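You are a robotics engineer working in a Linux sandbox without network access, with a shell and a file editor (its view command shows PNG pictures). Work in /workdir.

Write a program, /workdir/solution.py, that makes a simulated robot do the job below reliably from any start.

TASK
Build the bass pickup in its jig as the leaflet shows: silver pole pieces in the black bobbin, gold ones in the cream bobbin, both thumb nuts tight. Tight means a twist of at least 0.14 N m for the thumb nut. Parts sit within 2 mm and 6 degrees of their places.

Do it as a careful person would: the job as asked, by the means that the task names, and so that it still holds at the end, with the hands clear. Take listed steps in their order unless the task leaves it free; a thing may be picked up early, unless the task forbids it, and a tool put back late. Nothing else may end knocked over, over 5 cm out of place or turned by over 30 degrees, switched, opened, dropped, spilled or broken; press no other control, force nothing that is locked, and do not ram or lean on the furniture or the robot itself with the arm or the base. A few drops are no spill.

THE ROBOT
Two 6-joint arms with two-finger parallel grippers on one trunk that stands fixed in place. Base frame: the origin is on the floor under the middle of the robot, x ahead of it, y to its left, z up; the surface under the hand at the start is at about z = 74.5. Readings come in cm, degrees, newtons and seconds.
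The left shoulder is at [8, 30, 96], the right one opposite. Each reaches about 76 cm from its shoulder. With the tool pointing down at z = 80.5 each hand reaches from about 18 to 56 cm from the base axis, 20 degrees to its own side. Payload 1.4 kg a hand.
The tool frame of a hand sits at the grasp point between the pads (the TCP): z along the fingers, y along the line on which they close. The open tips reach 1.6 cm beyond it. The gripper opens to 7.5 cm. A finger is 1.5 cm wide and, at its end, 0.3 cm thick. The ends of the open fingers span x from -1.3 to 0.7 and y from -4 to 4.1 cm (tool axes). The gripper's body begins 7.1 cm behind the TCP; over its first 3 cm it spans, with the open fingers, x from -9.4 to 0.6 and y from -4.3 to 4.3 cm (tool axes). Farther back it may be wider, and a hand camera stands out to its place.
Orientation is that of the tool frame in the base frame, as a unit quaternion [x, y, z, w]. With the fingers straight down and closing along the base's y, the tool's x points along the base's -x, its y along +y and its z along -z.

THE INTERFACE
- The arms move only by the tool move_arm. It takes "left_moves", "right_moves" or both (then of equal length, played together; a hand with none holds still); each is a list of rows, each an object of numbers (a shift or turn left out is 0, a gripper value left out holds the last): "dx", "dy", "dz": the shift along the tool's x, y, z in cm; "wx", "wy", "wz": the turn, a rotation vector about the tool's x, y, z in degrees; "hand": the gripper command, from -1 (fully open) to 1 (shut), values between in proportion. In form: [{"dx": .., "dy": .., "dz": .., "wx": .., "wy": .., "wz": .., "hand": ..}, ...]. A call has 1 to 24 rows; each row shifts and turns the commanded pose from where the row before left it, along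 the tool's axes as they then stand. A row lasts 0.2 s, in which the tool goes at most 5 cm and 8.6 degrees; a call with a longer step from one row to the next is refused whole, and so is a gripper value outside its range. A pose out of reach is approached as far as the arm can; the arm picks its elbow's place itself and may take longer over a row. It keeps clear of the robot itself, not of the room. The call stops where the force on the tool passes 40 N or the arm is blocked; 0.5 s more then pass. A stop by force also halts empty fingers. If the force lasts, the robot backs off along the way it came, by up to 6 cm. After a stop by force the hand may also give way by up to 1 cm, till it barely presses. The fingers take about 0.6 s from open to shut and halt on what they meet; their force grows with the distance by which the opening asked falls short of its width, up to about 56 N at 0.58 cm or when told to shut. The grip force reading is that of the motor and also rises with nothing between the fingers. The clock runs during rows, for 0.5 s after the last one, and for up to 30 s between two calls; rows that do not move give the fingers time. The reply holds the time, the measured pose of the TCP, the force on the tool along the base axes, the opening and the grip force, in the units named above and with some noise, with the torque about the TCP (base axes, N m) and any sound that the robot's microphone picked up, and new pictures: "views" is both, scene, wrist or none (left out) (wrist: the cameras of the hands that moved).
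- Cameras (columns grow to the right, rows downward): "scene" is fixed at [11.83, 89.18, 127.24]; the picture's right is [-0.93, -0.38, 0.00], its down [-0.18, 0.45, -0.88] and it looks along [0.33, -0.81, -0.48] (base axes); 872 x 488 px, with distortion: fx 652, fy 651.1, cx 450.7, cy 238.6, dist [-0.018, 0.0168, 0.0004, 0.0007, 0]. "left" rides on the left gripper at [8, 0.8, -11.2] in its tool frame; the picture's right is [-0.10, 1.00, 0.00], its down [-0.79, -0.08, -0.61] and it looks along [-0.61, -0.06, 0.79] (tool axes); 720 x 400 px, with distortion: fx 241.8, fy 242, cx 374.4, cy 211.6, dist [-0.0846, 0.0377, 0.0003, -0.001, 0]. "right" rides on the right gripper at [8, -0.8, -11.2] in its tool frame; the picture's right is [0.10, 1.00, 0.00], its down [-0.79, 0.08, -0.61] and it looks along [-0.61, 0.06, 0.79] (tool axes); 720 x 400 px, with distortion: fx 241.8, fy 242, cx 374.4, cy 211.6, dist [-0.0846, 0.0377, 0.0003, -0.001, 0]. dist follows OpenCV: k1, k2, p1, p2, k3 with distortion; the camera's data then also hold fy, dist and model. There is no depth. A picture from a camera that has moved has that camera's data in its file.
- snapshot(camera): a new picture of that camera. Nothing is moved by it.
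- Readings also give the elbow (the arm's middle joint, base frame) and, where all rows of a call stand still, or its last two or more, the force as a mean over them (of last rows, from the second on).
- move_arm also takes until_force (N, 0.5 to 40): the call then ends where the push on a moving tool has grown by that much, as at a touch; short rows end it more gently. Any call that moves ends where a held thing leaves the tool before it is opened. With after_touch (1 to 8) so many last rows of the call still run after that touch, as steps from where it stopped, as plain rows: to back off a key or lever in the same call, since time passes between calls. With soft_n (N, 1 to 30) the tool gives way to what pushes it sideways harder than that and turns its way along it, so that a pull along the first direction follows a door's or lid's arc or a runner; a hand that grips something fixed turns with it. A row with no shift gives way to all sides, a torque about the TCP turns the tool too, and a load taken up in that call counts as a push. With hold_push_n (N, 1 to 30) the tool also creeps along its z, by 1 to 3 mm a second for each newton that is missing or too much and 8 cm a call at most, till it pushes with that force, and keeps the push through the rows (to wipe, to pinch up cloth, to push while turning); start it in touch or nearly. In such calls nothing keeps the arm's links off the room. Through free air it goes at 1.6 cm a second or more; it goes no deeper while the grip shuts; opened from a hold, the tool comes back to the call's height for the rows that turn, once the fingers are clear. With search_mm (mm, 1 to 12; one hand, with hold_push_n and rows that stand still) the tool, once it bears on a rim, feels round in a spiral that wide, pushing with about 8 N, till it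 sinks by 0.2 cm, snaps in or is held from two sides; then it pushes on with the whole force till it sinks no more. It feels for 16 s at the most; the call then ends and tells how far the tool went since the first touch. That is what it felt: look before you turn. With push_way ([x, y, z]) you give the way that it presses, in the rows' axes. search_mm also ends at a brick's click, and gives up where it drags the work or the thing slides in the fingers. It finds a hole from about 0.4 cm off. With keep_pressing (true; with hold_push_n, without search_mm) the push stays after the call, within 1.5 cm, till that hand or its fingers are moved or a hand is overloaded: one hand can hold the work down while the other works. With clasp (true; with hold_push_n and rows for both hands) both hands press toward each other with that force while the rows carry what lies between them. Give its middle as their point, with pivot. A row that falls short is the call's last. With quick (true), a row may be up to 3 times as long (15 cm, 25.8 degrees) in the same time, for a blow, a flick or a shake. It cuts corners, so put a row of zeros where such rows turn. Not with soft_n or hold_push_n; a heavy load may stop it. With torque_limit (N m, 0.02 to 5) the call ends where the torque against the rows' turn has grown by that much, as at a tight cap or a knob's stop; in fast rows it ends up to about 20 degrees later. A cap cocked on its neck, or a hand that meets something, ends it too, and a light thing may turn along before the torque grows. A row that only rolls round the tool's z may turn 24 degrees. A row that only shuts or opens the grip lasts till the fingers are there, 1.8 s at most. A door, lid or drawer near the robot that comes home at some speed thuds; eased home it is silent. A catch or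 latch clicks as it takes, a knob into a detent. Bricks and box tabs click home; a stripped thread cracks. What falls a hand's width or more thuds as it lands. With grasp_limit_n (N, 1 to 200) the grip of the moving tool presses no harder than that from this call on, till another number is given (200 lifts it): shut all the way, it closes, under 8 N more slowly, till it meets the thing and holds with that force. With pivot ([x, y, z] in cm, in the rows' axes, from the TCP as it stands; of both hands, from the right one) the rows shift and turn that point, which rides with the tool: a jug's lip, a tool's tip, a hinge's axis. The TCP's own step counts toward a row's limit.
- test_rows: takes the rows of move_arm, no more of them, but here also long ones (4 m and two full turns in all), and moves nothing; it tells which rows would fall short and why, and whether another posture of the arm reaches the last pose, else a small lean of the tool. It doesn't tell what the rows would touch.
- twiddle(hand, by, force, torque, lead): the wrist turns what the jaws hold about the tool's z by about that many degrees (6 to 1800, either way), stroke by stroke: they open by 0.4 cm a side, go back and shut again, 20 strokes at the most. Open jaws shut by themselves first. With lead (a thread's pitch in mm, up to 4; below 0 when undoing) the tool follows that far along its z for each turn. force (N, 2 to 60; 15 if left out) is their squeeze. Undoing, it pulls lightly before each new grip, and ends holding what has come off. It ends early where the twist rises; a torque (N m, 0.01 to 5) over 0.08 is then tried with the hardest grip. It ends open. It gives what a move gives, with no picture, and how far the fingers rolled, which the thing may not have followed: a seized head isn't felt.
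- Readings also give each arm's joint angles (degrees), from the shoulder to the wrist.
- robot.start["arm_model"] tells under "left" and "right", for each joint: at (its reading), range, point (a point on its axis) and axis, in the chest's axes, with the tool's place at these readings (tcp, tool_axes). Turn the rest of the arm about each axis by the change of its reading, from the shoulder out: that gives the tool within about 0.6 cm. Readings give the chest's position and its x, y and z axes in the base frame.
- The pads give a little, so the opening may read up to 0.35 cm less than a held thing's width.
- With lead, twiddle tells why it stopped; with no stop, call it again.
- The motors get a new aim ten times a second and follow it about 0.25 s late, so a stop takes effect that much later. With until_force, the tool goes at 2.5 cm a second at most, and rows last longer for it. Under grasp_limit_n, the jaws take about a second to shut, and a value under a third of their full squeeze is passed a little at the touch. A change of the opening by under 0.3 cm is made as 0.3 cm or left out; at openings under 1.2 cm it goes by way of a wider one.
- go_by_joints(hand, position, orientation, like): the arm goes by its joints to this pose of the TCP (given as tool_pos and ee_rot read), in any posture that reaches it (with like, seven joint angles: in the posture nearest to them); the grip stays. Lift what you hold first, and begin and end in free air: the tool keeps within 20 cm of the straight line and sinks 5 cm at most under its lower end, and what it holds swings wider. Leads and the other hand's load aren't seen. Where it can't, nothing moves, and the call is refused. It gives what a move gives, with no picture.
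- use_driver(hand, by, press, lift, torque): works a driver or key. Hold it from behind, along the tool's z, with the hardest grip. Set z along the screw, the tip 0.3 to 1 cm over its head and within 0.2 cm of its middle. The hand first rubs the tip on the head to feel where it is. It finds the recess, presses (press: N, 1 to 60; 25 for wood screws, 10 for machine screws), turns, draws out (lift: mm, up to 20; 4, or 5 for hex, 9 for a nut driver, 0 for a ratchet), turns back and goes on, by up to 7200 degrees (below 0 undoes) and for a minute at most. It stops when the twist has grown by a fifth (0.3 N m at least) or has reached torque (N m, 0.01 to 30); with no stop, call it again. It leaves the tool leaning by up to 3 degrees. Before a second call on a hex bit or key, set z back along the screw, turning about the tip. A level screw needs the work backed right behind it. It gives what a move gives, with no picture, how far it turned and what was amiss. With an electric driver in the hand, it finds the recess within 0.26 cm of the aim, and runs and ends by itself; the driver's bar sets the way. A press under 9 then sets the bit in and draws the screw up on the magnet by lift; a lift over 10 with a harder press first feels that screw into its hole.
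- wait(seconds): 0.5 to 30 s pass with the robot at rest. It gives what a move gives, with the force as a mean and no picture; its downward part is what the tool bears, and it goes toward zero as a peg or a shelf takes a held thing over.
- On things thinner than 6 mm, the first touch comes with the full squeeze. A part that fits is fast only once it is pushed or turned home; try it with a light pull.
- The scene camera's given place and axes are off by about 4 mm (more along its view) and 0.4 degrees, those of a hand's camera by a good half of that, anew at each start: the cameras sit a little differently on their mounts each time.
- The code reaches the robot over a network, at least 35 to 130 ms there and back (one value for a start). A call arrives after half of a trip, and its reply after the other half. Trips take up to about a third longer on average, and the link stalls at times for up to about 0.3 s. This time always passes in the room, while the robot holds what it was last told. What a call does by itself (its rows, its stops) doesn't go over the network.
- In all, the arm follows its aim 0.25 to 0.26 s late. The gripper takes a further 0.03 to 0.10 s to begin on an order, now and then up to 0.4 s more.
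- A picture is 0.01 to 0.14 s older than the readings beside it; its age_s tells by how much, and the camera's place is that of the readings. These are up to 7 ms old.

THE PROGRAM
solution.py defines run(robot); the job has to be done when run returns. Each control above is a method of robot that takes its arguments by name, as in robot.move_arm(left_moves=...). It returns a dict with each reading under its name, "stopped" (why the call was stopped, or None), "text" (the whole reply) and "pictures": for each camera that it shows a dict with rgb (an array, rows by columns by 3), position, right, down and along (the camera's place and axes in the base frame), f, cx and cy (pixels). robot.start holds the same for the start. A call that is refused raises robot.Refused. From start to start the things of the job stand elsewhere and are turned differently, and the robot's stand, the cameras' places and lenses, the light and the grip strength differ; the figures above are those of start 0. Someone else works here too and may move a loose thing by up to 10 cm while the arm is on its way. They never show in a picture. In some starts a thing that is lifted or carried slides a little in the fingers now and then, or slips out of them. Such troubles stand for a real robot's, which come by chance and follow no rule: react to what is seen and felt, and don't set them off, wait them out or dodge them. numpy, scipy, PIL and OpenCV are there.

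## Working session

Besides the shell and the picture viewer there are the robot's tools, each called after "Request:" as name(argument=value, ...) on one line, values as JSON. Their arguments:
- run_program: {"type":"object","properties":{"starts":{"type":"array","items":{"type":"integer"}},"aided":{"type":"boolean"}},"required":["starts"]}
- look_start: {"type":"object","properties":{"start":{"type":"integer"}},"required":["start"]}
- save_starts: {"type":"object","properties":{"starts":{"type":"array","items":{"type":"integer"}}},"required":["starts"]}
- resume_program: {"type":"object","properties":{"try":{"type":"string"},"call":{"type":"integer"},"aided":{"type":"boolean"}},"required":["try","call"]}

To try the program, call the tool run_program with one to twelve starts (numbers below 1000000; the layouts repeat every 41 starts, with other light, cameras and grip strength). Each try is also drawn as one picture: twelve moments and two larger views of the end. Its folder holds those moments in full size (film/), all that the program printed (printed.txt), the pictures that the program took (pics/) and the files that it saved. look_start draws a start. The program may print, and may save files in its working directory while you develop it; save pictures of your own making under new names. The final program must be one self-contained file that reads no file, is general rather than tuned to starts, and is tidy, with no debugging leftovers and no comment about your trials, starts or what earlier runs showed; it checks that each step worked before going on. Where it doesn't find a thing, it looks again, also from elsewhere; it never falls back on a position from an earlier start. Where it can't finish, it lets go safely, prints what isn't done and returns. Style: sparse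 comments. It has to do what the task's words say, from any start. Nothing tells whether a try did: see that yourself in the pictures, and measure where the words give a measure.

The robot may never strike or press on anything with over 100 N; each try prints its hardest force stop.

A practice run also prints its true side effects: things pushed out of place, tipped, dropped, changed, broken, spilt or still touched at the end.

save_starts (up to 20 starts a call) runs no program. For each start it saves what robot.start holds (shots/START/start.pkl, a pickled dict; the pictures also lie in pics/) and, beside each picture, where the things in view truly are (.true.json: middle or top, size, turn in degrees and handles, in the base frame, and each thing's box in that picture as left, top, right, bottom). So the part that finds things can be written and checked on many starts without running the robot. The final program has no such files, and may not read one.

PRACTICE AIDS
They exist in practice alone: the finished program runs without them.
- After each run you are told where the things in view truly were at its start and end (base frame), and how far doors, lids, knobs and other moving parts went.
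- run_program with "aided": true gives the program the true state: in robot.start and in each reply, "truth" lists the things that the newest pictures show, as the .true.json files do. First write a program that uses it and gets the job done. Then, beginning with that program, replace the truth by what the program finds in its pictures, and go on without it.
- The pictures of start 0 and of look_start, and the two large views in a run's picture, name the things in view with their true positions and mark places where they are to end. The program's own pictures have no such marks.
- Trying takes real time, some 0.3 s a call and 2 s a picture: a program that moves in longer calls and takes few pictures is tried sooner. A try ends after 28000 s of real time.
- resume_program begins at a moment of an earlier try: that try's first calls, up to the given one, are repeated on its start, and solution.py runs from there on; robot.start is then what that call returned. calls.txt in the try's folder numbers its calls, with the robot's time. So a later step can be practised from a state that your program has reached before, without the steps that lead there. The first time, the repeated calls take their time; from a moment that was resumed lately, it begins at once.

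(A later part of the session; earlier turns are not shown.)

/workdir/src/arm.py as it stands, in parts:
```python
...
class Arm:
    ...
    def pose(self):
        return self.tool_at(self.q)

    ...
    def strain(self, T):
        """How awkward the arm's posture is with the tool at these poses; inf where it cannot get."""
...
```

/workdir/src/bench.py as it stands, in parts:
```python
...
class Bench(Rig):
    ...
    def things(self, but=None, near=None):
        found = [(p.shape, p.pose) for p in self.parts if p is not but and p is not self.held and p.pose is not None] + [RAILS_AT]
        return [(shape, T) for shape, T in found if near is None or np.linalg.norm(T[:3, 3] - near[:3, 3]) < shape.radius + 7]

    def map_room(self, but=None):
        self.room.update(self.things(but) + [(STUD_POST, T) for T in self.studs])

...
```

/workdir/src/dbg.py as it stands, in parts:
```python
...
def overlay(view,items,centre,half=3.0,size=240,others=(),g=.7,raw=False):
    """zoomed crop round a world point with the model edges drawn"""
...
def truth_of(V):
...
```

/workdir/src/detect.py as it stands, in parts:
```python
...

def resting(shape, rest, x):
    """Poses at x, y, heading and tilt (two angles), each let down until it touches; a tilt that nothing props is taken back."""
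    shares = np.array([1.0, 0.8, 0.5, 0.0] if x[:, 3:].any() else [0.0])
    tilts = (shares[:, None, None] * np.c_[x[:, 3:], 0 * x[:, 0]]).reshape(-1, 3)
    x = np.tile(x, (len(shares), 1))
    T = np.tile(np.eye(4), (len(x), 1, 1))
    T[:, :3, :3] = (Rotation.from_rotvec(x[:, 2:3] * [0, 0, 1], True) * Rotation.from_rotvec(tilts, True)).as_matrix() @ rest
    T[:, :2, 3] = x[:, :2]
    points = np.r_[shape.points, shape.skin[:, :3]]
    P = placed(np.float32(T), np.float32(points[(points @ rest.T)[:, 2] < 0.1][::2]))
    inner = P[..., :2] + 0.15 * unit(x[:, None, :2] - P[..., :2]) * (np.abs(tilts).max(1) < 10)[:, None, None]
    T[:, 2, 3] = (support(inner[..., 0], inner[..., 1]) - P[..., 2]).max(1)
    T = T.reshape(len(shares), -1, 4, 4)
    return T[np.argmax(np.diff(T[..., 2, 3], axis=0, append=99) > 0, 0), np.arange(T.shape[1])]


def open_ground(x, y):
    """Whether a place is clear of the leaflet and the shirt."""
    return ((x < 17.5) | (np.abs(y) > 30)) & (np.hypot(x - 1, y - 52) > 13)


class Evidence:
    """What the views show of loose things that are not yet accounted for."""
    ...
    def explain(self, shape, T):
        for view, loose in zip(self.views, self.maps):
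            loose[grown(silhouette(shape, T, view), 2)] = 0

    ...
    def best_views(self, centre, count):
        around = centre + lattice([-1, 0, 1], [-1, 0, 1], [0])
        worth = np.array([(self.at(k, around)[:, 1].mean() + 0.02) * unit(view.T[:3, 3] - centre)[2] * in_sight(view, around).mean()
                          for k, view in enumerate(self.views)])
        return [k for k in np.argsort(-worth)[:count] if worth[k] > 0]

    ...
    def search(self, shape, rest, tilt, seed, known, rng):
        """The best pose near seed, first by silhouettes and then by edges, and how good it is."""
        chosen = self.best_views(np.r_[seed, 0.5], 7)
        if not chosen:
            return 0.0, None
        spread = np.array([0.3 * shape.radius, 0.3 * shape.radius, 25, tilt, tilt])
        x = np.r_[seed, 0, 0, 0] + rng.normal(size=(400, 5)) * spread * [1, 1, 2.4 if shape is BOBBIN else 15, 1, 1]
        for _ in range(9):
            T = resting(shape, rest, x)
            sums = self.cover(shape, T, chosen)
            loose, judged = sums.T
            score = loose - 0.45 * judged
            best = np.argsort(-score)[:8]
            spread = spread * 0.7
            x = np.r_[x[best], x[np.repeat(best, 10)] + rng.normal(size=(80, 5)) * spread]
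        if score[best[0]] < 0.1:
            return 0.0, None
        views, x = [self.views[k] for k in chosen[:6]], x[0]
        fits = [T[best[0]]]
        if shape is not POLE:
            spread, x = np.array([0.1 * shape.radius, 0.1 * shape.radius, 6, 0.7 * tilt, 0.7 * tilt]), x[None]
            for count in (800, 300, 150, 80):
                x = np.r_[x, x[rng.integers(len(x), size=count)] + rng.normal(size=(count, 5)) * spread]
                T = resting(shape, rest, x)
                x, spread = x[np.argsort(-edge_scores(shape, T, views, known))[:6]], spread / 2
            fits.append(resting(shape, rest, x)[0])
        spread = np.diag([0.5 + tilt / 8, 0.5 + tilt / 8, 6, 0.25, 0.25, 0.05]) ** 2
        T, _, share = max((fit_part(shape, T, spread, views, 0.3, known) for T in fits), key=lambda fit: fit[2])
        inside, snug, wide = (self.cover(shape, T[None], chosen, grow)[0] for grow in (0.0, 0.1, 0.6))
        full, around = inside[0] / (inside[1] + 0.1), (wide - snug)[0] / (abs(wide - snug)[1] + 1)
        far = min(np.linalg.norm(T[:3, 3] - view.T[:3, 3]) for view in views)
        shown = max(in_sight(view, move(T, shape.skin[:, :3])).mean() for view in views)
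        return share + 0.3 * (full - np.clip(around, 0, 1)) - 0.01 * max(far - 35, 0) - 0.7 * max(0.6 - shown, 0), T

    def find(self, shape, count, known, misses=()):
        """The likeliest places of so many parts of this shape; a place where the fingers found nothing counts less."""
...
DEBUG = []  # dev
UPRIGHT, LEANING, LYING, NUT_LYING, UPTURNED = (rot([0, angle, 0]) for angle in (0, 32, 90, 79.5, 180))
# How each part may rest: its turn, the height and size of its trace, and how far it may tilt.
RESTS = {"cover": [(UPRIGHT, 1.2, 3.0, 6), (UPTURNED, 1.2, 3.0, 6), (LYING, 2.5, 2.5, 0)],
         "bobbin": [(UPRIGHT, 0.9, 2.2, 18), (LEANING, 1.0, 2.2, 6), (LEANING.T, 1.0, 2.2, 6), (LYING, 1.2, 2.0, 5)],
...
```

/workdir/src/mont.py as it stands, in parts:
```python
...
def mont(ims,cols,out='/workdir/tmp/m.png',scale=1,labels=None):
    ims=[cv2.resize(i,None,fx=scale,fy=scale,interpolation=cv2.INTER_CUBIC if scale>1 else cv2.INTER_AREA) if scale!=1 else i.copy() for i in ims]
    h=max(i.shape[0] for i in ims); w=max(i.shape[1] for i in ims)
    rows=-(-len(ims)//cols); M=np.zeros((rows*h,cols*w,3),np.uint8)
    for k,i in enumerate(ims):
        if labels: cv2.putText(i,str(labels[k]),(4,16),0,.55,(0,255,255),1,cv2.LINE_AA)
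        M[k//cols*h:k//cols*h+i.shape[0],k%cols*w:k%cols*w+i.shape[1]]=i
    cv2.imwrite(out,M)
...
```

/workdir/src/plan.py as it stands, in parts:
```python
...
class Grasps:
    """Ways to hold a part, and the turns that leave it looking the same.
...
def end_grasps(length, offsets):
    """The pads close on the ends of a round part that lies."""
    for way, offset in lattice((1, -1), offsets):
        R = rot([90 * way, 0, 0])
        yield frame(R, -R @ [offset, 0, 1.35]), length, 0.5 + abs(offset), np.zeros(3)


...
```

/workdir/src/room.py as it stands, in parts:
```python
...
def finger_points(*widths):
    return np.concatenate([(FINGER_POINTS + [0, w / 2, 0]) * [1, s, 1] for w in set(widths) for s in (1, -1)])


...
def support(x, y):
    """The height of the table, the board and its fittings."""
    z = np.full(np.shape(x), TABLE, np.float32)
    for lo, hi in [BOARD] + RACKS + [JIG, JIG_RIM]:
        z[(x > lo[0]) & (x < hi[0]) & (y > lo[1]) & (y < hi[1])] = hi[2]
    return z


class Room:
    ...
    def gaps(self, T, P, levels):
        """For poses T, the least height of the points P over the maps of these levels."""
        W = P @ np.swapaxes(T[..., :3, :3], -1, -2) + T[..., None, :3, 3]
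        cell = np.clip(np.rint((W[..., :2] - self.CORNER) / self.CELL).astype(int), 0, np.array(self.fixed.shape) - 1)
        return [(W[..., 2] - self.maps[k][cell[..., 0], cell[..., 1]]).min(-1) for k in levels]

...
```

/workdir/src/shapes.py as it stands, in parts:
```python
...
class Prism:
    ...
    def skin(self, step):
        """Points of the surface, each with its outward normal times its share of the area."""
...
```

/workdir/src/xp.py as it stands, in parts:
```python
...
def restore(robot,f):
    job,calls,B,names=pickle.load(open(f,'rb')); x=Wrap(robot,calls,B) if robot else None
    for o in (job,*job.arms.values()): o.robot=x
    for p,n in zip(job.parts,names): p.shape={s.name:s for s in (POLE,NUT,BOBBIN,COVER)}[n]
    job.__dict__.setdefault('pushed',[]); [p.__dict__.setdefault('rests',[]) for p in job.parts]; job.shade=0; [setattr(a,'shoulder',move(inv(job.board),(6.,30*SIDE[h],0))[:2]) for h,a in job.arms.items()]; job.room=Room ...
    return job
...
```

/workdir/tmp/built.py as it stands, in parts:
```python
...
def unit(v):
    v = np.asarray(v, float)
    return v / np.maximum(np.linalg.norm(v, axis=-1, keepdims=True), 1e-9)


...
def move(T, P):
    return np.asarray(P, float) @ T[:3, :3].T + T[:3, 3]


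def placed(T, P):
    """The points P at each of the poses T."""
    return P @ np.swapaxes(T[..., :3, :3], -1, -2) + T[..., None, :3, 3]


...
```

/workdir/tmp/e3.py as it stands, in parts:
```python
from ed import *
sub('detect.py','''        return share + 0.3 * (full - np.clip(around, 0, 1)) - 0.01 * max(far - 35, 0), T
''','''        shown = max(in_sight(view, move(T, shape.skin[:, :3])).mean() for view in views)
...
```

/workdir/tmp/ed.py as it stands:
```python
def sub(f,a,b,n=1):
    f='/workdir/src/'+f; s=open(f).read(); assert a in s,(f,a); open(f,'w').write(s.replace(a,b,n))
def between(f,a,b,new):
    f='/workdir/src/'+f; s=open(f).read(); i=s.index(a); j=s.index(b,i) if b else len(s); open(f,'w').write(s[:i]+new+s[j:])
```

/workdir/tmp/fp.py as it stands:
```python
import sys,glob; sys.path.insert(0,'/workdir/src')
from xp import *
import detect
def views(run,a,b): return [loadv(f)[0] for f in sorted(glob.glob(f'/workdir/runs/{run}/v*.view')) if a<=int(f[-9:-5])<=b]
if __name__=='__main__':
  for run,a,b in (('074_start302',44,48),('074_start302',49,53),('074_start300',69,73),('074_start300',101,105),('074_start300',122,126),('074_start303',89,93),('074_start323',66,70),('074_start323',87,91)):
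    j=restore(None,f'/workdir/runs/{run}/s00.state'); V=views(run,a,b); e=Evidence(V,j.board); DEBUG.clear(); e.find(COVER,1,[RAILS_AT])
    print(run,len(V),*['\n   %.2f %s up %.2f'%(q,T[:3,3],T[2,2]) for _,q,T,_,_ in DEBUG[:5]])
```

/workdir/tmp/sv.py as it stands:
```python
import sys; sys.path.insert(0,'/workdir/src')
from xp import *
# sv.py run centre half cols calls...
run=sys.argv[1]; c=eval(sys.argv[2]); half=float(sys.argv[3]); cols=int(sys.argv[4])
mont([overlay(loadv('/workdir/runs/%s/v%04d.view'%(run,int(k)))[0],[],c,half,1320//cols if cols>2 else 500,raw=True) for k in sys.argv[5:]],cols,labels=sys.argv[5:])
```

```bash
cd /workdir; cat src/rig.py; cat src/dbg.py; sed -n 1,140p src/shapes.py
```

```text
from plan import *

HANDS = tuple(SIDE)
SURVEYS = [((-20, -7, 6), (-32, -16, 0, 16, 32), 24, 0), ((-26, -13, 0, 13), (-40, -24, -8, 8, 24, 40), 20, 25),
           ((-21, -10, 1, 12), (-44, -31, -18, -6, 6, 18, 31, 44), 17, -25)]


class Trouble(Exception):
    """A step did not go as planned."""


class Rig:
    """The robot at its table: both arms and the way from place to place."""

    def __init__(self, robot, board):
        self.robot, self.board, self.room = robot, board, Room(board)
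        self.arms = {hand: Arm(robot, hand, self.board) for hand in HANDS}
        for hand, arm in self.arms.items():
            arm.look(robot.start["pictures"][hand])
            arm.sync()
        self.busy, self.surveys = set(HANDS), 0

    def use(self, hand):
        """Gives this arm, with the other one out of the way."""
        for other in self.busy - {hand}:
            self.park(self.arms[other])
        if hand not in self.busy:
            self.arms[hand].sync()
        self.busy = {hand}
        return self.arms[hand]

    def park(self, arm):
        s = SIDE[arm.hand]
        self.travel(arm, inv(self.board) @ frame(tool(40 * s, 0), (23, 44 * s, 99)))

    def travel(self, arm, goal, load=None, opening=None):
        """Up, across by the joints at a height that is clear, and down."""
        start = arm.pose
        for height in np.arange(min(start[2, 3], goal[2, 3]), 32, 1.5):
            stops = [arm.joints_for(raised(T, max(height - T[2, 3], 0))) for T in (start, goal)]
            across = np.array([arm.tool_at(q) for q in self.between(arm, *stops, 3.0)])
            if self.room.clearance(across, max(arm.width, opening or 0), load).min() > 1.5:
                break
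        path = [arm.q]
        for T in self.steps(start, max(height - start[2, 3], 0)):
            path.append(arm.joints_for(T))
        options = {} if opening is None else {"openings": {len(path) - 1: opening}, "grasp_limit_n": 200}
        path += self.between(arm, path[-1], stops[1], 7.0)
        path += [arm.joints_for(T) for T in self.steps(goal, max(height - goal[2, 3], 0))[-2::-1] + [goal]]
        stopped = arm.follow(path[1:], **options)
        if stopped:
            raise Trouble(stopped)

    @staticmethod
    def steps(T, rise):
        n = math.ceil(rise / 2.0)
        return [raised(T, rise * (k + 1) / n) for k in range(n)]

    @staticmethod
    def between(arm, a, b, step):
        span = np.linalg.norm(forward(arm.hand, a)[:3, 3] - forward(arm.hand, b)[:3, 3])
        n = max(1, math.ceil(max(np.abs(b - a).max(), 2 * span) / step))
        return [a + (b - a) * (k + 1) / n for k in range(n)]

    def viewpoint(self, hand, target, distance, turn=0.0):
        """The best pose from which the hand's camera has the target in free sight, after its cost. Rolled, it can look down behind the jig."""
        arm = self.arms[hand]
        toward = target[:2] - arm.shoulder
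        rolls = (-100, -70, 0, 70, 100) if target[0] > JIG[1][0] else [0]
        yaw, lean, roll, far, row = lattice(range(-60, 61, 15), range(-20, 66, 5), rolls, [1, 1.2, 1.45, 1.75], [-0.3, -0.42, -0.55]).T
        T = hinge(2, math.degrees(math.atan2(toward[1], toward[0])) + yaw, 0) @ hinge(1, -lean, 0) @ hinge(2, roll, 0) @ frame(DOWN)
        sight = np.einsum("nij,nj->ni", T[:, :3, :3] @ arm.mount[:3, :3], unit(np.c_[0 * row, row, 1 + 0 * row]))
        T[:, :3, 3] = target - distance * far[:, None] * sight - T[:, :3, :3] @ arm.mount[:3, 3]
        cost = 0.3 * arm.strain(T) + np.abs(yaw + 0.4 * roll - turn) / 30 + 6 * (1 + sight[:, 2]) + 2.5 * (far - 1) + 3 * np.abs(row + 0.42) + 0.5 * (roll != 0)
        on = cost < np.inf
        cost[on] += np.where(self.room.clearance(T[on], FULL_OPENING) < 2.5, np.inf, 0)
        return cost.min(), T[cost.argmin()]

    def view_from(self, arm, pose):
        try:
            self.travel(arm, pose, opening=FULL_OPENING)
        except Trouble as trouble:
            print("On the way to a viewpoint:", trouble)
        return arm.look()

    def survey(self):
        """Pictures of the whole table from both hands, each time from other places."""
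        xs, ys, distance, turn = SURVEYS[self.surveys % len(SURVEYS)]
        self.surveys += 1
        targets = [(x, y, 0) for k, y in enumerate(ys) for x in xs[::1 if k % 2 else -1]]
        options = {hand: [self.viewpoint(hand, target, distance, turn * SIDE[hand]) for target in targets] for hand in HANDS}
        costs = {hand: np.array([cost for cost, _ in options[hand]]) for hand in HANDS}
        views = []
        for hand in HANDS:
            arm = self.use(hand)
            for k in np.flatnonzero(costs[hand] < np.minimum(*costs.values()) + 1.5)[::int(SIDE[hand])]:
                views.append(self.view_from(arm, options[hand][k][1]))
        return views
from shapes import *
from mont import *
np.set_printoptions(precision=2,suppress=True,linewidth=220)
def overlay(view,items,centre,half=3.0,size=240,others=(),g=.7,raw=False):
    """zoomed crop round a world point with the model edges drawn"""
    c=view.project(np.array(centre,float)); r=half*view.f[0]/np.linalg.norm(np.array(centre)-view.T[:3,3]); k=size/(2*r)
    M=np.array([[k,0,size/2-k*c[0]],[0,k,size/2-k*c[1]]])
    im=cv2.warpAffine(view.rgb[...,::-1],M,(size,size),flags=cv2.INTER_CUBIC); im=(255*(im/255.)**g).astype(np.uint8)
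    if not raw:
      for shape,T in items:
        for a in visible_edges(shape,T,view,others)[1]:
            p=M@np.r_[a,1]
            if abs(p).max()<2000: cv2.circle(im,tuple(np.int32(p*8)),8,(255,0,255),-1,cv2.LINE_AA,3)
    return im
def ang(T):
    return np.r_[T[:3,3],rotvec(T[:3,:3])]
SH={'wound bobbin':BOBBIN,'pole piece':POLE,'thumb nut':NUT,'bass pickup cover':COVER}
def true_board(items):
    b=[t for t in items if t['name']=='pickup kit board'][0]
    return frame(rot([0,0,b['yaw']+90]),(*b['centre'][:2],75.4))
def truth_of(V):
    seen={}; B=true_board([t for v in V for t in v.truth])
    for v in V:
        for t in v.truth:
            if t['name'] in SH:
                c=np.array(t['centre']); k=[k for k in seen if k[0]==t['name'] and np.linalg.norm(np.array(k[1])-c)<.8]
                seen[k[0] if k else (t['name'],tuple(c))]=t
    return [(SH[t['name']],move(inv(B),t['centre']),t['tilt']) for t in seen.values()]
from arm import *
from scipy.spatial import ConvexHull


class Prism:
    """An upright prism with a rounded rectangle for its section."""

    def __init__(self, hx, hy, r, z0, z1, bevel=0.0, step=0.3):
        self.core, self.r, self.z0, self.z1, self.bevel = np.array([hx - r, hy - r]), r, z0, z1, bevel
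        P, N, n = [], [], max(2, round(r * 1.57 / min(step, 0.45 * r)))
        corners = self.core * [(1, 1), (-1, 1), (-1, -1), (1, -1), (1, 1)]
        for k in range(4):
            for a in np.pi / 2 * (k + (np.arange(n) + 0.5) / n):
                N.append((math.cos(a), math.sin(a)))
                P.append(corners[k])
            m = round(np.linalg.norm(corners[k + 1] - corners[k]) / step)
            for t in (np.arange(m) + 0.5) / max(m, 1):
                N.append((-math.sin(np.pi / 2 * k), math.cos(np.pi / 2 * k)))
                P.append(corners[k] + t * (corners[k + 1] - corners[k]))
        self.normal = np.c_[N, np.zeros(len(N))]
        self.rim = np.c_[P, np.zeros(len(N))] + r * self.normal
        self.points = np.concatenate([self.rim + [0, 0, z0], self.rim + [0, 0, z1]])

    def across(self, P):
        d = np.abs(P[..., :2]) - self.core
        return np.linalg.norm(np.maximum(d, 0), axis=-1) + np.minimum(d.max(-1), 0) - self.r

    def distance(self, P):
        a, b = self.across(P), np.maximum(self.z0 - P[..., 2], P[..., 2] - self.z1)
        return np.hypot(np.maximum(a, 0), np.maximum(b, 0)) + np.minimum(np.maximum(a, b), 0)

    def outline(self, eye, creases=False):
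        """The silhouette, and with creases the rim between the side and the end that faces the eye."""
        facing = ((eye - self.rim) * self.normal).sum(1) > 0
        along = self.normal[:, [1, 0, 2]] * [-1, 1, 0]
        out = []
        for z, s in ((self.z0, -1), (self.z1, 1)):
            rim, slant = self.rim + [0, 0, z], unit(self.normal + [0, 0, s])
            grazing = unit(np.cross(along, eye - rim))
            grazing *= np.sign((grazing * slant).sum(1))[:, None]
            core = rim - self.bevel * (self.normal + [0, 0, s])
            on = facing != ((eye[2] - z) * s > 0)
            out.append(np.stack([core + self.bevel * grazing, along, slant], 1)[on])
            if creases and unit(eye - [0, 0, z])[2] * s > 0.25:
                out.append(np.stack([core + self.bevel * self.normal, along, self.normal], 1)[facing & ~on])
        if self.z1 - self.z0 > 0.5:
            for corner in np.unique(self.core * [(1, 1), (-1, 1), (-1, -1), (1, -1)], axis=0):
                d = eye[:2] - corner
                for s in (1, -1):
                    a = math.atan2(d[1], d[0]) + s * math.acos(self.r / max(np.linalg.norm(d), self.r))
                    n = np.array([math.cos(a), math.sin(a)])
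                    if (n * corner >= 0).all():
                        p = corner + self.r * n
                        out.append(segment((*p, self.z0), (*p, self.z1), (*n, 0), 0.2))
        return np.concatenate(out)

    def skin(self, step):
        """Points of the surface, each with its outward normal times its share of the area."""
        half, height = self.core + self.r, self.z1 - self.z0
        n = np.maximum(np.round(2 * half / step), 3)
        cap = lattice(*((np.arange(k) + 0.5) / k * 2 * h - h for k, h in zip(n, half)))
        cap = cap[self.across(cap) < 0]
        area = (4 * half.prod() - (4 - np.pi) * self.r ** 2) / len(cap)
        rows = [(*p, z, 0, 0, s * area) for p in cap for z, s in ((self.z0, -1), (self.z1, 1))]
        gap = np.linalg.norm(np.roll(self.rim, 1, 0) - np.roll(self.rim, -1, 0), axis=1) / 2
        along, levels = np.cumsum(gap), max(1, round(height / step))
        count = max(8, round(along[-1] / step))
        for level in range(levels):
            for k in np.searchsorted(along, (np.arange(count) + 0.25 + level % 2 / 2) / count * along[-1]):
                rows.append((*self.rim[k, :2], self.z0 + (level + 0.5) / levels * height, *self.normal[k] * along[-1] * height / count / levels))
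        return np.array(rows)

    def hides(self, eye, P):
        d = unit(eye - P)
        dz = np.where(np.abs(d[:, 2]) < 1e-6, 1e-6, d[:, 2])
        t = np.sort(np.clip((np.array([self.z0 + 0.01, self.z1 - 0.01]) - P[:, 2:]) / dz[:, None], 0, 2 * (self.core.max() + self.r) + 1), 1)
        steps = t[:, :1] + (t[:, 1:] - t[:, :1]) * np.linspace(0, 1, 8)
        return (t[:, 1] > t[:, 0]) & (self.across(P[:, None] + steps[..., None] * d[:, None]).min(1) < -0.02)


class Shape:
    def __init__(self, name, solids, holes=(), creases=False, details=None):
        self.name, self.solids, self.details = name, solids, details or solids
        self.holes = [(circle(c, r, 12, -1), np.sign(side)) for c, r, side in holes]
        self.creases = creases
        self.points = np.concatenate([s.points for s in solids])
        self.size = np.ptp(self.points, axis=0)
        self.radius = np.linalg.norm(self.points, axis=1).max()
        skin = np.concatenate([s.skin(0.3 + 0.08 * self.radius) for s in solids])
        self.skin = skin[np.min([s.distance(skin[:, :3] + 0.05 * unit(skin[:, 3:])) for s in solids], 0) > 0]

    def distance(self, P):
        return np.min([s.distance(P) for s in self.solids], 0)

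    def edges(self, eye):
        """The edges that an eye at this place sees."""
        E = [s.outline(eye, self.creases and k == 0) for k, s in enumerate(self.details)]
        E += [h for h, side in self.holes if unit(eye - h[0, 0])[2] * side > 0.25]
        E = np.concatenate(E)
        if len(self.details) > 1:
            E = E[~np.any([s.hides(eye, E[:, 0]) for s in self.details], 0)]
        return E


class Lid(Shape):
    """A shape that is open below, so that the holes in its top show from the inside too."""

    def edges(self, eye):
        body, outer = self.solids[0], super().edges(eye)
        if eye[2] > body.z0:
            return outer
        inner = np.concatenate([rim for rim, _ in self.holes if rim[0, 0, 2] > 0])
        inner[:, 0, 2] = ceiling = body.z1 - 0.1
        mouth = inner[:, 0] + (eye - inner[:, 0]) * (body.z0 - ceiling) / (eye[2] - ceiling)
        return np.r_[outer[body.across(outer[:, 0]) > -0.3], inner[body.across(mouth) < -0.3]]


HOLE_ROW, ROW, STUD = (-2.85, -0.95, 0.95, 2.85), 1.19, 6.05
POLE = Shape("pole", [Prism(0.46, 0.46, 0.46, -1.1, 1.1, 0.14, 0.15)], creases=True)
NUT = Shape("nut", [Prism(1.06, 1.06, 1.06, 0.51, 1.5, 0.04), Prism(0.48, 0.48, 0.48, -1.24, 0.51), Prism(0.72, 0.72, 0.72, -1.49, -1.24)],
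            [((0, 0, -1.49), 0.2, -1)], creases=True)
BOBBIN = Shape("bobbin", [Prism(1.1, 4.41, 0.6, -0.65, 0.65)], [((0, y, 0.64 * s), 0.48, s) for y in HOLE_ROW for s in (1, -1)],
               details=[Prism(1.1, 4.41, 0.6, 0.47, 0.64), Prism(1.1, 4.41, 0.6, -0.64, -0.47), Prism(1.02, 4.33, 0.7, -0.47, 0.47)])
COVER = Lid("cover", [Prism(2.7, 4.88, 0.2, -1.0, 1.08, 0.05), Prism(0.9, 6.9, 0.22, -1.0, -0.74)],
            [((x, y, 1.08), 0.51, 1) for y in HOLE_ROW for x in (ROW, -ROW)]
            + [((0, y, 0.13 * side - 0.87), 0.26, side) for y in (STUD, -STUD) for side in (1, -1)])
STUD_POST = Shape("stud", [Prism(0.2, 0.2, 0.2, -0.65, 0.65, 0.08)])
RAILS_AT = Shape("rails", [Prism(2.5, 4.6, 0.05, -0.1, 0.38)]), frame(None, (0, 0, PLATE))


def hull_planes(points):
    return np.unique(ConvexHull(points).equations.round(4), axis=0)


FINGER_PLANES = hull_planes(np.r_[FINGER, FINGER[3:] + [0, 0.25, 0], [(0.8, 2.8, -6.5), (0.8, 0.3, -6.5), (-9, 0.3, -6.5)]])
BODY_PLANES = hull_planes([(x, y, z) for x in (-9.4, 0.8) for y in (-6.6, 6.6) for z in (-6.0, -10.0)])


def behind(planes, eye, P, grow=0.0):
    """Whether the convex solid lies between the eye and each point."""
```

```bash
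cd /workdir; ls runs/076_start308/v07[0-3]*.view | sed 's/.*v0//' | tr '\n' ' '; cd tmp; python sv.py 076_start308 "(2,-3,3)" 11 3 $(ls ../runs/076_start308/v07[0-3]*.view | sed 's/.*v0//;s/.view//' | sed -n '4,9p'); cp m.png m1.png; python sv.py 076_start314 "(0,4,3)" 9 3 $(ls ../runs/076_start314/v02[0-3]*.view | sed 's/.*v0//;s/.view//' | tail -6); cp m.png m2.png;  python sv.py 076_start325 "(-5,6,1)" 8 3 $(ls ../runs/076_start325/v07[3-6]*.view | sed 's/.*v0//;s/.view//' | tail -3); cp m.png m3.png
```

```text
700.view 703.view 706.view 711.view 713.view 715.view 717.view 719.view 721.view 723.view 725.view 727.view 729.view 732.view 734.view 736.view 738.view 
```

View /workdir/tmp/m1.png

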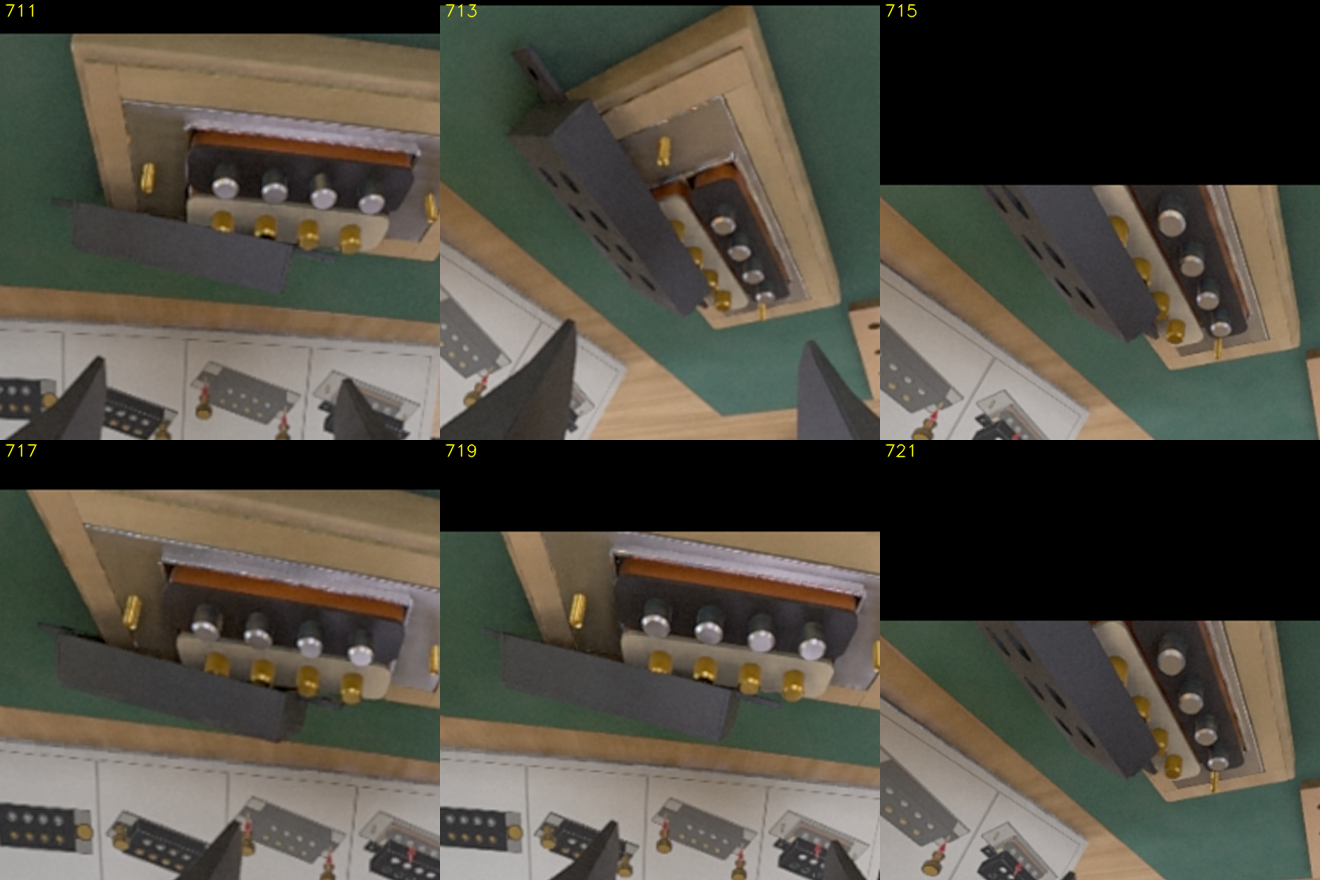

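View /workdir/tmp/m2.png

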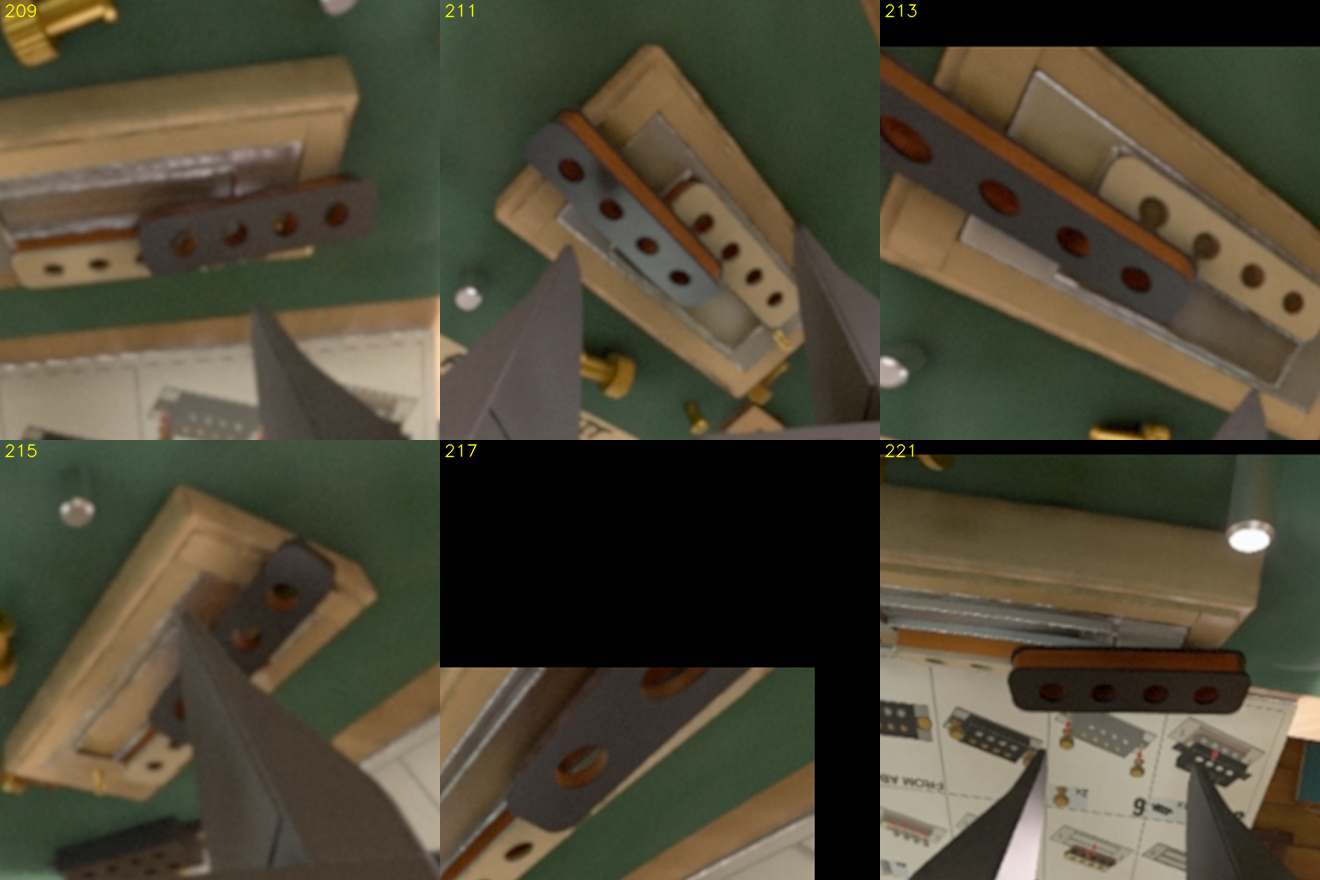

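View /workdir/tmp/m3.png

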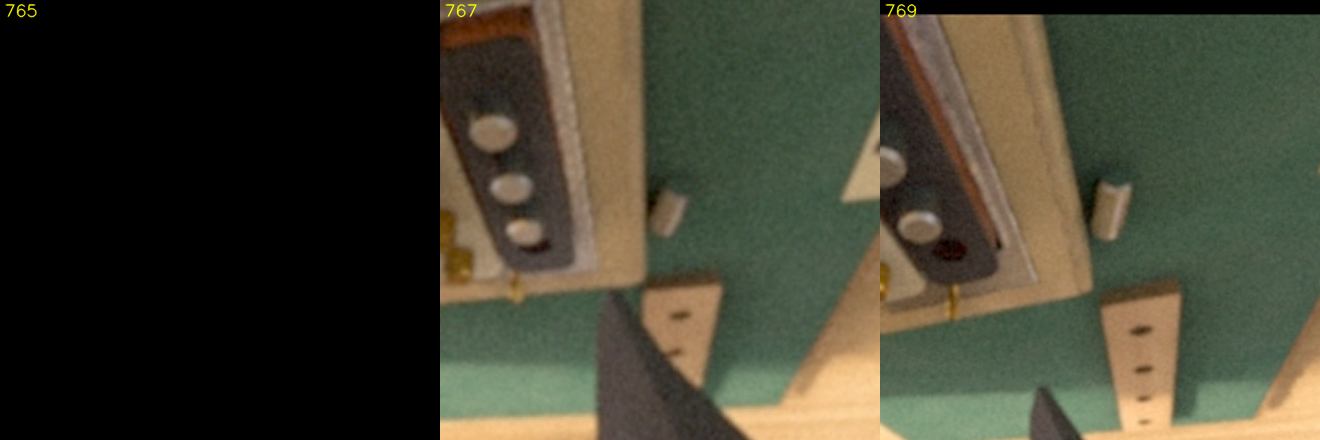

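```bash
cd /workdir/tmp; cat > p325.py <<'E'
import sys; sys.path.insert(0,'/workdir/src')
from xp import *
j=restore(None,'/workdir/runs/076_start325/s09.state')
p=[p for p in j.parts if p.shape is POLE and not p.fitted][0]
print(p.pose[:3,3],p.pose[:3,2],[(q.shape.name,q.pose[:3,3].round(1)) for q in j.parts if not q.fitted])
j.map_room(p)
g=Grasps([*end_grasps(2.2,(-0.7,-0.4,0,0.4,0.65))],GRASPS['pole'].alike)
T=p.pose@g.alike[:,None]@g.poses
T=T.reshape(-1,4,4); T=T[T[:,2,2]<-.4]
for arm in j.arms.values():
    s=arm.strain(T)
    tight,=j.room.gaps(T,finger_points(2.2,2.9),[0]); body,=j.room.gaps(T,BODY_POINTS,[2])
    o=np.argsort(-(np.minimum(tight,body-.68)-99*np.isinf(s)))[:40:4]
    for k in o: print(arm.hand,'%.1f tight %.2f body %.2f'%(s[k],tight[k],body[k]),T[k,:3,2],move(inv(T[k]),p.pose[:3,3]))
E
python p325.py; sed -n 1,12p ../src/board.py
```

```text
[-5.32  6.14  0.46] [ 0.2   0.98 -0.  ] [('cover', array([  7.5, -20. ,   1. ])), ('nut', array([-4.4, -9.7,  1. ])), ('nut', array([ -1. , -14.6,   1. ])), ('pole', array([-5.3,  6.1,  0.5]))]
left 0.1 tight -0.40 body 6.82 [ 0.33 -0.07 -0.94] [-0.7  -0.    1.35]
left 0.0 tight -0.44 body 6.20 [ 0.49 -0.1  -0.87] [-0.7   0.    1.35]
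left 0.0 tight -0.61 body 3.58 [ 0.63 -0.13 -0.77] [-0.7   0.    1.35]
left 0.0 tight -0.74 body 0.88 [ 0.75 -0.16 -0.64] [-0.7  -0.    1.35]
left 0.1 tight -1.29 body 6.92 [ 0.33 -0.07 -0.94] [-0.4  -0.    1.35]
left 0.0 tight -1.31 body 1.73 [ 0.75 -0.16 -0.64] [0.4  0.   1.35]
left 4.2 tight -1.37 body 5.43 [ 0.17 -0.04 -0.98] [-0.4   0.    1.35]
left 0.0 tight -1.42 body 4.28 [ 0.63 -0.13 -0.77] [0.4  0.   1.35]
left 0.0 tight -1.52 body 6.55 [ 0.49 -0.1  -0.87] [0.   0.   1.35]
left 0.0 tight -1.52 body 4.44 [ 0.63 -0.13 -0.77] [ 0.65 -0.    1.35]
right 1.5 tight -0.40 body 6.82 [ 0.33 -0.07 -0.94] [-0.7  -0.    1.35]
right 0.0 tight -0.44 body 6.20 [ 0.49 -0.1  -0.87] [-0.7   0.    1.35]
right 0.0 tight -0.61 body 3.58 [ 0.63 -0.13 -0.77] [-0.7   0.    1.35]
right 0.0 tight -0.74 body 0.88 [ 0.75 -0.16 -0.64] [-0.7  -0.    1.35]
right 0.0 tight -1.30 body 1.42 [ 0.75 -0.16 -0.64] [0.   0.   1.35]
right 0.0 tight -1.36 body -0.63 [ 0.85 -0.18 -0.5 ] [0.65 0.   1.35]
right 0.0 tight -1.42 body 4.28 [ 0.63 -0.13 -0.77] [0.4  0.   1.35]
right 0.1 tight -1.52 body 6.55 [ 0.49 -0.1  -0.87] [0.   0.   1.35]
right 0.0 tight -1.52 body 4.44 [ 0.63 -0.13 -0.77] [ 0.65 -0.    1.35]
right 2.0 tight -1.63 body 6.36 [ 0.33 -0.07 -0.94] [-0.   -0.    1.35]
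from edges import *

# The work frame lies on the felt in the middle of the board, with x toward the leaflet.
FELT_HEIGHT, TABLE, PLATE = 75.4, -0.9, 2.3
BOARD = ((-13.5, -31.0, TABLE), (13.5, 31.0, 0.0))
RACKS = [((-7.5, 11.5, 0.0), (-4.5, 28.5, 0.8)), ((-7.5, -29.1, 0.0), (-4.5, -11.5, 0.8))]
JIG, JIG_RIM = ((-4.41, -8.52, 0.0), (4.41, 8.52, 2.05)), ((-4.02, -8.03, 1.6), (4.02, 8.03, PLATE))
FELT, LABEL = ((-13.09, -30.6, -0.2), (13.09, 30.6, 0.0)), rectangle(-13.02, -11.19, -7.5, 7.5, 0.0)
RACK_HOLES = np.concatenate([circle((-6.0, s * (14 + 4.2 * k), 0.8), 0.516, 10) for s in (1, -1) for k in range(4)])


def board_edges(view, reach):
```

```bash
cd /workdir; sed -n 140,218p src/shapes.py; cat tmp/reg.py; cat tmp/ed.py
```

```text
    """Whether the convex solid lies between the eye and each point."""
    a, b = planes[:, :3] @ eye + planes[:, 3] - grow, P @ planes[:, :3].T + planes[:, 3] - grow
    t = a / np.where(np.abs(a - b) < 1e-9, 1e-9, a - b)
    near, far = np.where(a > b, t, 0).max(1), np.where(a < b, t, 1).min(1)
    return (np.maximum(near, 0) < np.minimum(far, 1)) & ~((a > 0) & (b > 0)).any(1)


def behind_hand(tool_pose, width, eye, P, grow=0.08):
    back = inv(tool_pose)
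    eye, P = move(back, eye), move(back, P)
    hidden = behind(BODY_PLANES, eye, P)
    for s in (1, -1):
        hidden |= behind(FINGER_PLANES, eye * [1, s, 1] - [0, width / 2, 0], P * [1, s, 1] - [0, width / 2, 0], grow)
    return hidden


def visible_edges(shape, T, view, others=()):
    eye = view.T[:3, 3]
    E = shape.edges(move(inv(T), eye))
    W = np.stack([move(T, E[:, 0]), E[:, 1] @ T[:3, :3].T, E[:, 2] @ T[:3, :3].T], 1)
    uv, n, ok = in_picture(view, W)
    for tool_pose, width in view.hands:
        ok &= ~behind_hand(tool_pose, width, eye, W[:, 0])
    for lo, hi in RACKS + [BOARD, JIG]:
        ok &= ~hits_box(eye, W[:, 0] + [0, 0, 0.1], lo, hi)
    for other, at in others:
        back = inv(at)
        for solid in other.solids:
            ok &= ~solid.hides(move(back, eye), move(back, W[:, 0]))
    return E[ok, 0], uv[ok], n[ok]


def edge_scores(shape, poses, views, others=()):
    """How well each pose lies on edges in the views; the first pose decides which edges are in sight."""
    total = np.zeros(len(poses))
    for view in views:
        P, _, n = visible_edges(shape, poses[0], view, others)
        if len(P):
            every = slice(None, None, 1 + len(P) // 120)
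            uv, n = view.project(np.float32(placed(poses, P[every]))), 1.3 * n[every]
            step = np.linalg.norm(view.sample(view.img, uv + n) - view.sample(view.img, uv - n), axis=-1)
            total += (step / (step + 15)).mean(1) * len(P)
    return total


def fit_part(shape, T, spread, views, reach, others=()):
    """Moves a part's pose onto its edges in the views. Gives the pose, its covariance and the share of edges found.

    The spread is over turns and shifts along the outer axes; reach is how far off the pose may be, in cm.
    """
    prior, x, share = np.linalg.inv(spread), np.zeros(6), 0.0
    H = prior
    for r in [r for r in (1.0, 0.65, 0.42, 0.28, 0.18) if r < 1.25 * reach] + [0.12, 0.1]:
        found, total = [], 0
        for view in views:
            P, uv, n = visible_edges(shape, shifted(T, x), view, others)
            if len(P):
                pixels = max(1.5, r * view.f[0] / np.linalg.norm(T[:3, 3] - view.T[:3, 3]))
                off, contrast = seek(view, uv, n, pixels, least=5.0)
                on = contrast > 0
                found.append((view, P[on], (uv + off[:, None] * n)[on], n[on], contrast[on] / (contrast[on] + 10), pixels))
                total += len(P)
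        if sum(len(f[1]) for f in found) < 6:
            return shifted(T, x), spread, 0.0

        def misses(x):
            at = shifted(T, x)
            return np.concatenate([((view.project(move(at, P)) - q) * n).sum(1) for view, P, q, n, _, _ in found])

        trust = np.concatenate([f[4] for f in found])
        pixels = np.concatenate([np.full(len(f[1]), f[5]) for f in found])
        for scale in (0.6, 0.35, 0.25):
            e = misses(x)
            J = np.stack([misses(x + d) - e for d in 0.002 * np.eye(6)], 1) / 0.002
            w = trust / (1 + (e / (scale * pixels)) ** 2) / np.maximum(1.0, pixels / 2)
            H = J.T @ (J * w[:, None]) + prior
            x = x - np.linalg.solve(H, J.T @ (w * e) + prior @ x)
        share = (trust * np.exp(-(misses(x) / 0.7) ** 2)).sum() / total
    return shifted(T, x), np.linalg.inv(H), share
from fp import *
import bench,time
bench.note=lambda *a:None; bench.truth=lambda *a:0
for d in sorted(sum((glob.glob(f'/workdir/runs/{r}_start*/s00.state') for r in sys.argv[1:]),[])):
    run=d.split('/')[-2]; j=restore(None,d); calls=pickle.load(open(d,'rb'))[1]; V=views(run,3,calls)
    for p in j.parts: p.pose=None
    t=time.time(); DEBUG.clear(); j.take_stock(V); tr=truth_of(V)
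    err=[min([np.linalg.norm(c-p.pose[:3,3]) for s,c,_ in tr if s is p.shape]+[9]) if p.pose is not None else 99 for p in j.parts]
    print(run,'worst %.2f'%max(err),np.argmax(err),'cover',[('%.2f'%q,round(T[2,2])) for s,q,T,_,_ in DEBUG if s is COVER][:3],'%.0fs'%(time.time()-t),flush=True)

def sub(f,a,b,n=1):
    f='/workdir/src/'+f; s=open(f).read(); assert a in s,(f,a); open(f,'w').write(s.replace(a,b,n))
def between(f,a,b,new):
    f='/workdir/src/'+f; s=open(f).read(); i=s.index(a); j=s.index(b,i) if b else len(s); open(f,'w').write(s[:i]+new+s[j:])
```

```bash
cd /workdir; cp -r src old/src_076; cd tmp; cat > e1.py <<'E'
from ed import *
between('detect.py','def resting(','def open_ground','''def resting(shape, rest, x):
    """Poses at x, y, heading, tilt (two angles) and lift, each let down until it touches.

    A tilt that nothing props is taken back. The lift counts only over the jig, for what stands in it.
    """
    shares = np.array([1.0, 0.8, 0.5, 0.0] if x[:, 3:5].any() else [0.0])
    tilts = (shares[:, None, None] * x[:, 3:] * [1, 1, 0]).reshape(-1, 3)
    x = np.tile(x, (len(shares), 1))
    T = np.tile(np.eye(4), (len(x), 1, 1))
    T[:, :3, :3] = (Rotation.from_rotvec(x[:, 2:3] * [0, 0, 1], True) * Rotation.from_rotvec(tilts, True)).as_matrix() @ rest
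    T[:, :2, 3] = x[:, :2]
    points = np.r_[shape.points, shape.skin[:, :3]]
    P = placed(np.float32(T), np.float32(points[(points @ rest.T)[:, 2] < 0.1][::2]))
    inner = P[..., :2] + 0.15 * unit(x[:, None, :2] - P[..., :2]) * (np.abs(tilts).max(1) < 10)[:, None, None]
    T[:, 2, 3] = (support(inner[..., 0], inner[..., 1]) - P[..., 2]).max(1)
    over_jig = support(x[:, 0], x[:, 1]) > 1
    T[:, 2, 3] += np.abs(x[:, 5]) * over_jig
    T = T.reshape(len(shares), -1, 4, 4)
    return T[np.argmax(np.diff(T[..., 2, 3], axis=0, append=99) > 0, 0) * ~over_jig[:T.shape[1]], np.arange(T.shape[1])]


''')
sub('detect.py','25, tilt, tilt])','25, tilt, tilt, tilt / 30])')
sub('detect.py','np.r_[seed, 0, 0, 0] + rng.normal(size=(400, 5)) * spread * [1, 1, 2.4 if shape is BOBBIN else 15, 1, 1]','np.r_[seed, 0, 0, 0, 0] + rng.normal(size=(400, 6)) * spread * [1, 1, 2.4 if shape is BOBBIN else 15, 1, 1, 1]')
sub('detect.py','size=(80, 5)','size=(80, 6)')
sub('detect.py','0.7 * tilt, 0.7 * tilt])','0.7 * tilt, 0.7 * tilt, tilt / 60])')
sub('detect.py','size=(count, 5)','size=(count, 6)')
sub('detect.py','6, 0.25, 0.25, 0.05]) ** 2','6, 0.25, 0.25, 0.25 if support(*fits[-1][:2, 3]) > 1 else 0.05]) ** 2')
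sub('detect.py','[(UPRIGHT, 1.2, 3.0, 6), ','[(UPRIGHT, 1.2, 3.0, 6), (UPRIGHT, 3.0, 3.0, 25), ')
E
python e1.py; cat > f308.py <<'E'
from fp import *
import time
ims=[]
for run,st,a,b,shape in (('076_start308','s10',711,729,COVER),('076_start308','s10',725,738,COVER),('076_start308','s10',740,840,COVER),('076_start314','s01',205,217,BOBBIN)):
    j=restore(None,f'/workdir/runs/{run}/{st}.state'); V=views(run,a,b); e=Evidence(V,j.board); DEBUG.clear()
    part=[p for p in j.parts if p.shape is shape and not p.fitted][0]; part.pose=None
    for th in j.things(): e.explain(*th)
    t=time.time(); e.find(shape,1,j.things())
    print(run,len(V),'%.0fs'%(time.time()-t),[(c,t) for s,c,t in truth_of(V[-5:]) if s is shape][-1:],*['\n   %.2f %s tilt %.0f %s'%(q,T[:3,3],np.degrees(np.arccos(T[2,2])),cl) for _,q,T,cl,_ in DEBUG[:4]])
    if DEBUG:
        T=DEBUG[0][2]; ims+=[overlay(V[k],[(shape,T)],T[:3,3],9,330) for k in (e.best_views(T[:3,3],4)*4)[:4]]
mont(ims,4)
E
python f308.py; sed -n 482,492p ../runs/076_start308/log.txt | cut -c1-150
```

```text
076_start308 10 11s [(array([ 3.6, -4.4,  3.4]), 41)] 
   0.33 [-0.51 -3.06  5.97] tilt 22 True 
   0.32 [0.27 0.57 3.32] tilt 2 True
076_start308 7 9s [(array([ 3.5, -4.9,  3.2]), 30)] 
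   0.31 [ 0.18 -3.43  4.96] tilt 90 True
076_start308 47 11s [(array([ 3.5, -4.9,  3.2]), 30)] 
   0.47 [-40.57 -44.32   1.77] tilt 90 False 
   0.46 [-42.18 -43.9    0.07] tilt 1 True
076_start314 7 9s [(array([1.2, 0. , 2.9]), 0)] 
   0.60 [-0.57  5.21  3.7 ] tilt 29 False 
   0.49 [-0.68  3.31  3.96] tilt 27 True 
   0.48 [-0.31  5.23  4.04] tilt 113 True 
   0.40 [0.31 4.34 3.81] tilt 51 True
DROP cover row 8 of 10 [-0.14  0.09  7.43] TRUE[ 3.74 -4.49 -4.03] t41 y3 #706
Trying again: dropped
stud [ 0.01 -6.16  2.95] 0.6310695508482044 [(array([ 0. , -0.1,  2.8]), -90.0)]
stud [0.06 6.07 2.94] 0.3787259219932387 [(array([ 0. , -0.1,  2.8]), -90.0)]
bobbin [ 1.28 -0.05  2.95] [-0.    0.01  0.07  0.05 -0.    0.  ] TRUE[-0.08 -0.05 -0.05] t0 y0 #717
bobbin [-1.15 -0.02  2.95] [-0.01 -0.    0.08 -0.    0.02 -0.  ] TRUE[-0.05  0.02 -0.05] t180 y0 #717
  refit cover share 0.10 [-0.35  0.09 -0.71 -0.02 -0.04  0.  ] [214, 370] TRUE[ 3.85 -4.27 -4.01] t41 y3 #721
  short [-0.19 -0.03  1.07 -0.3   0.07  0.05] [42.28 54.68 55.49 44.8  -1.41 -0.1 ]
Trying again: a cover is lost
stud [-0.01 -6.15  2.95] 0.5712846907429733 [(array([ 0. , -0.1,  2.8]), -90.0)]
stud [0.03 6.07 2.94] 0.5318228112295704 [(array([ 0. , -0.1,  2.8]), -90.0)]
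```

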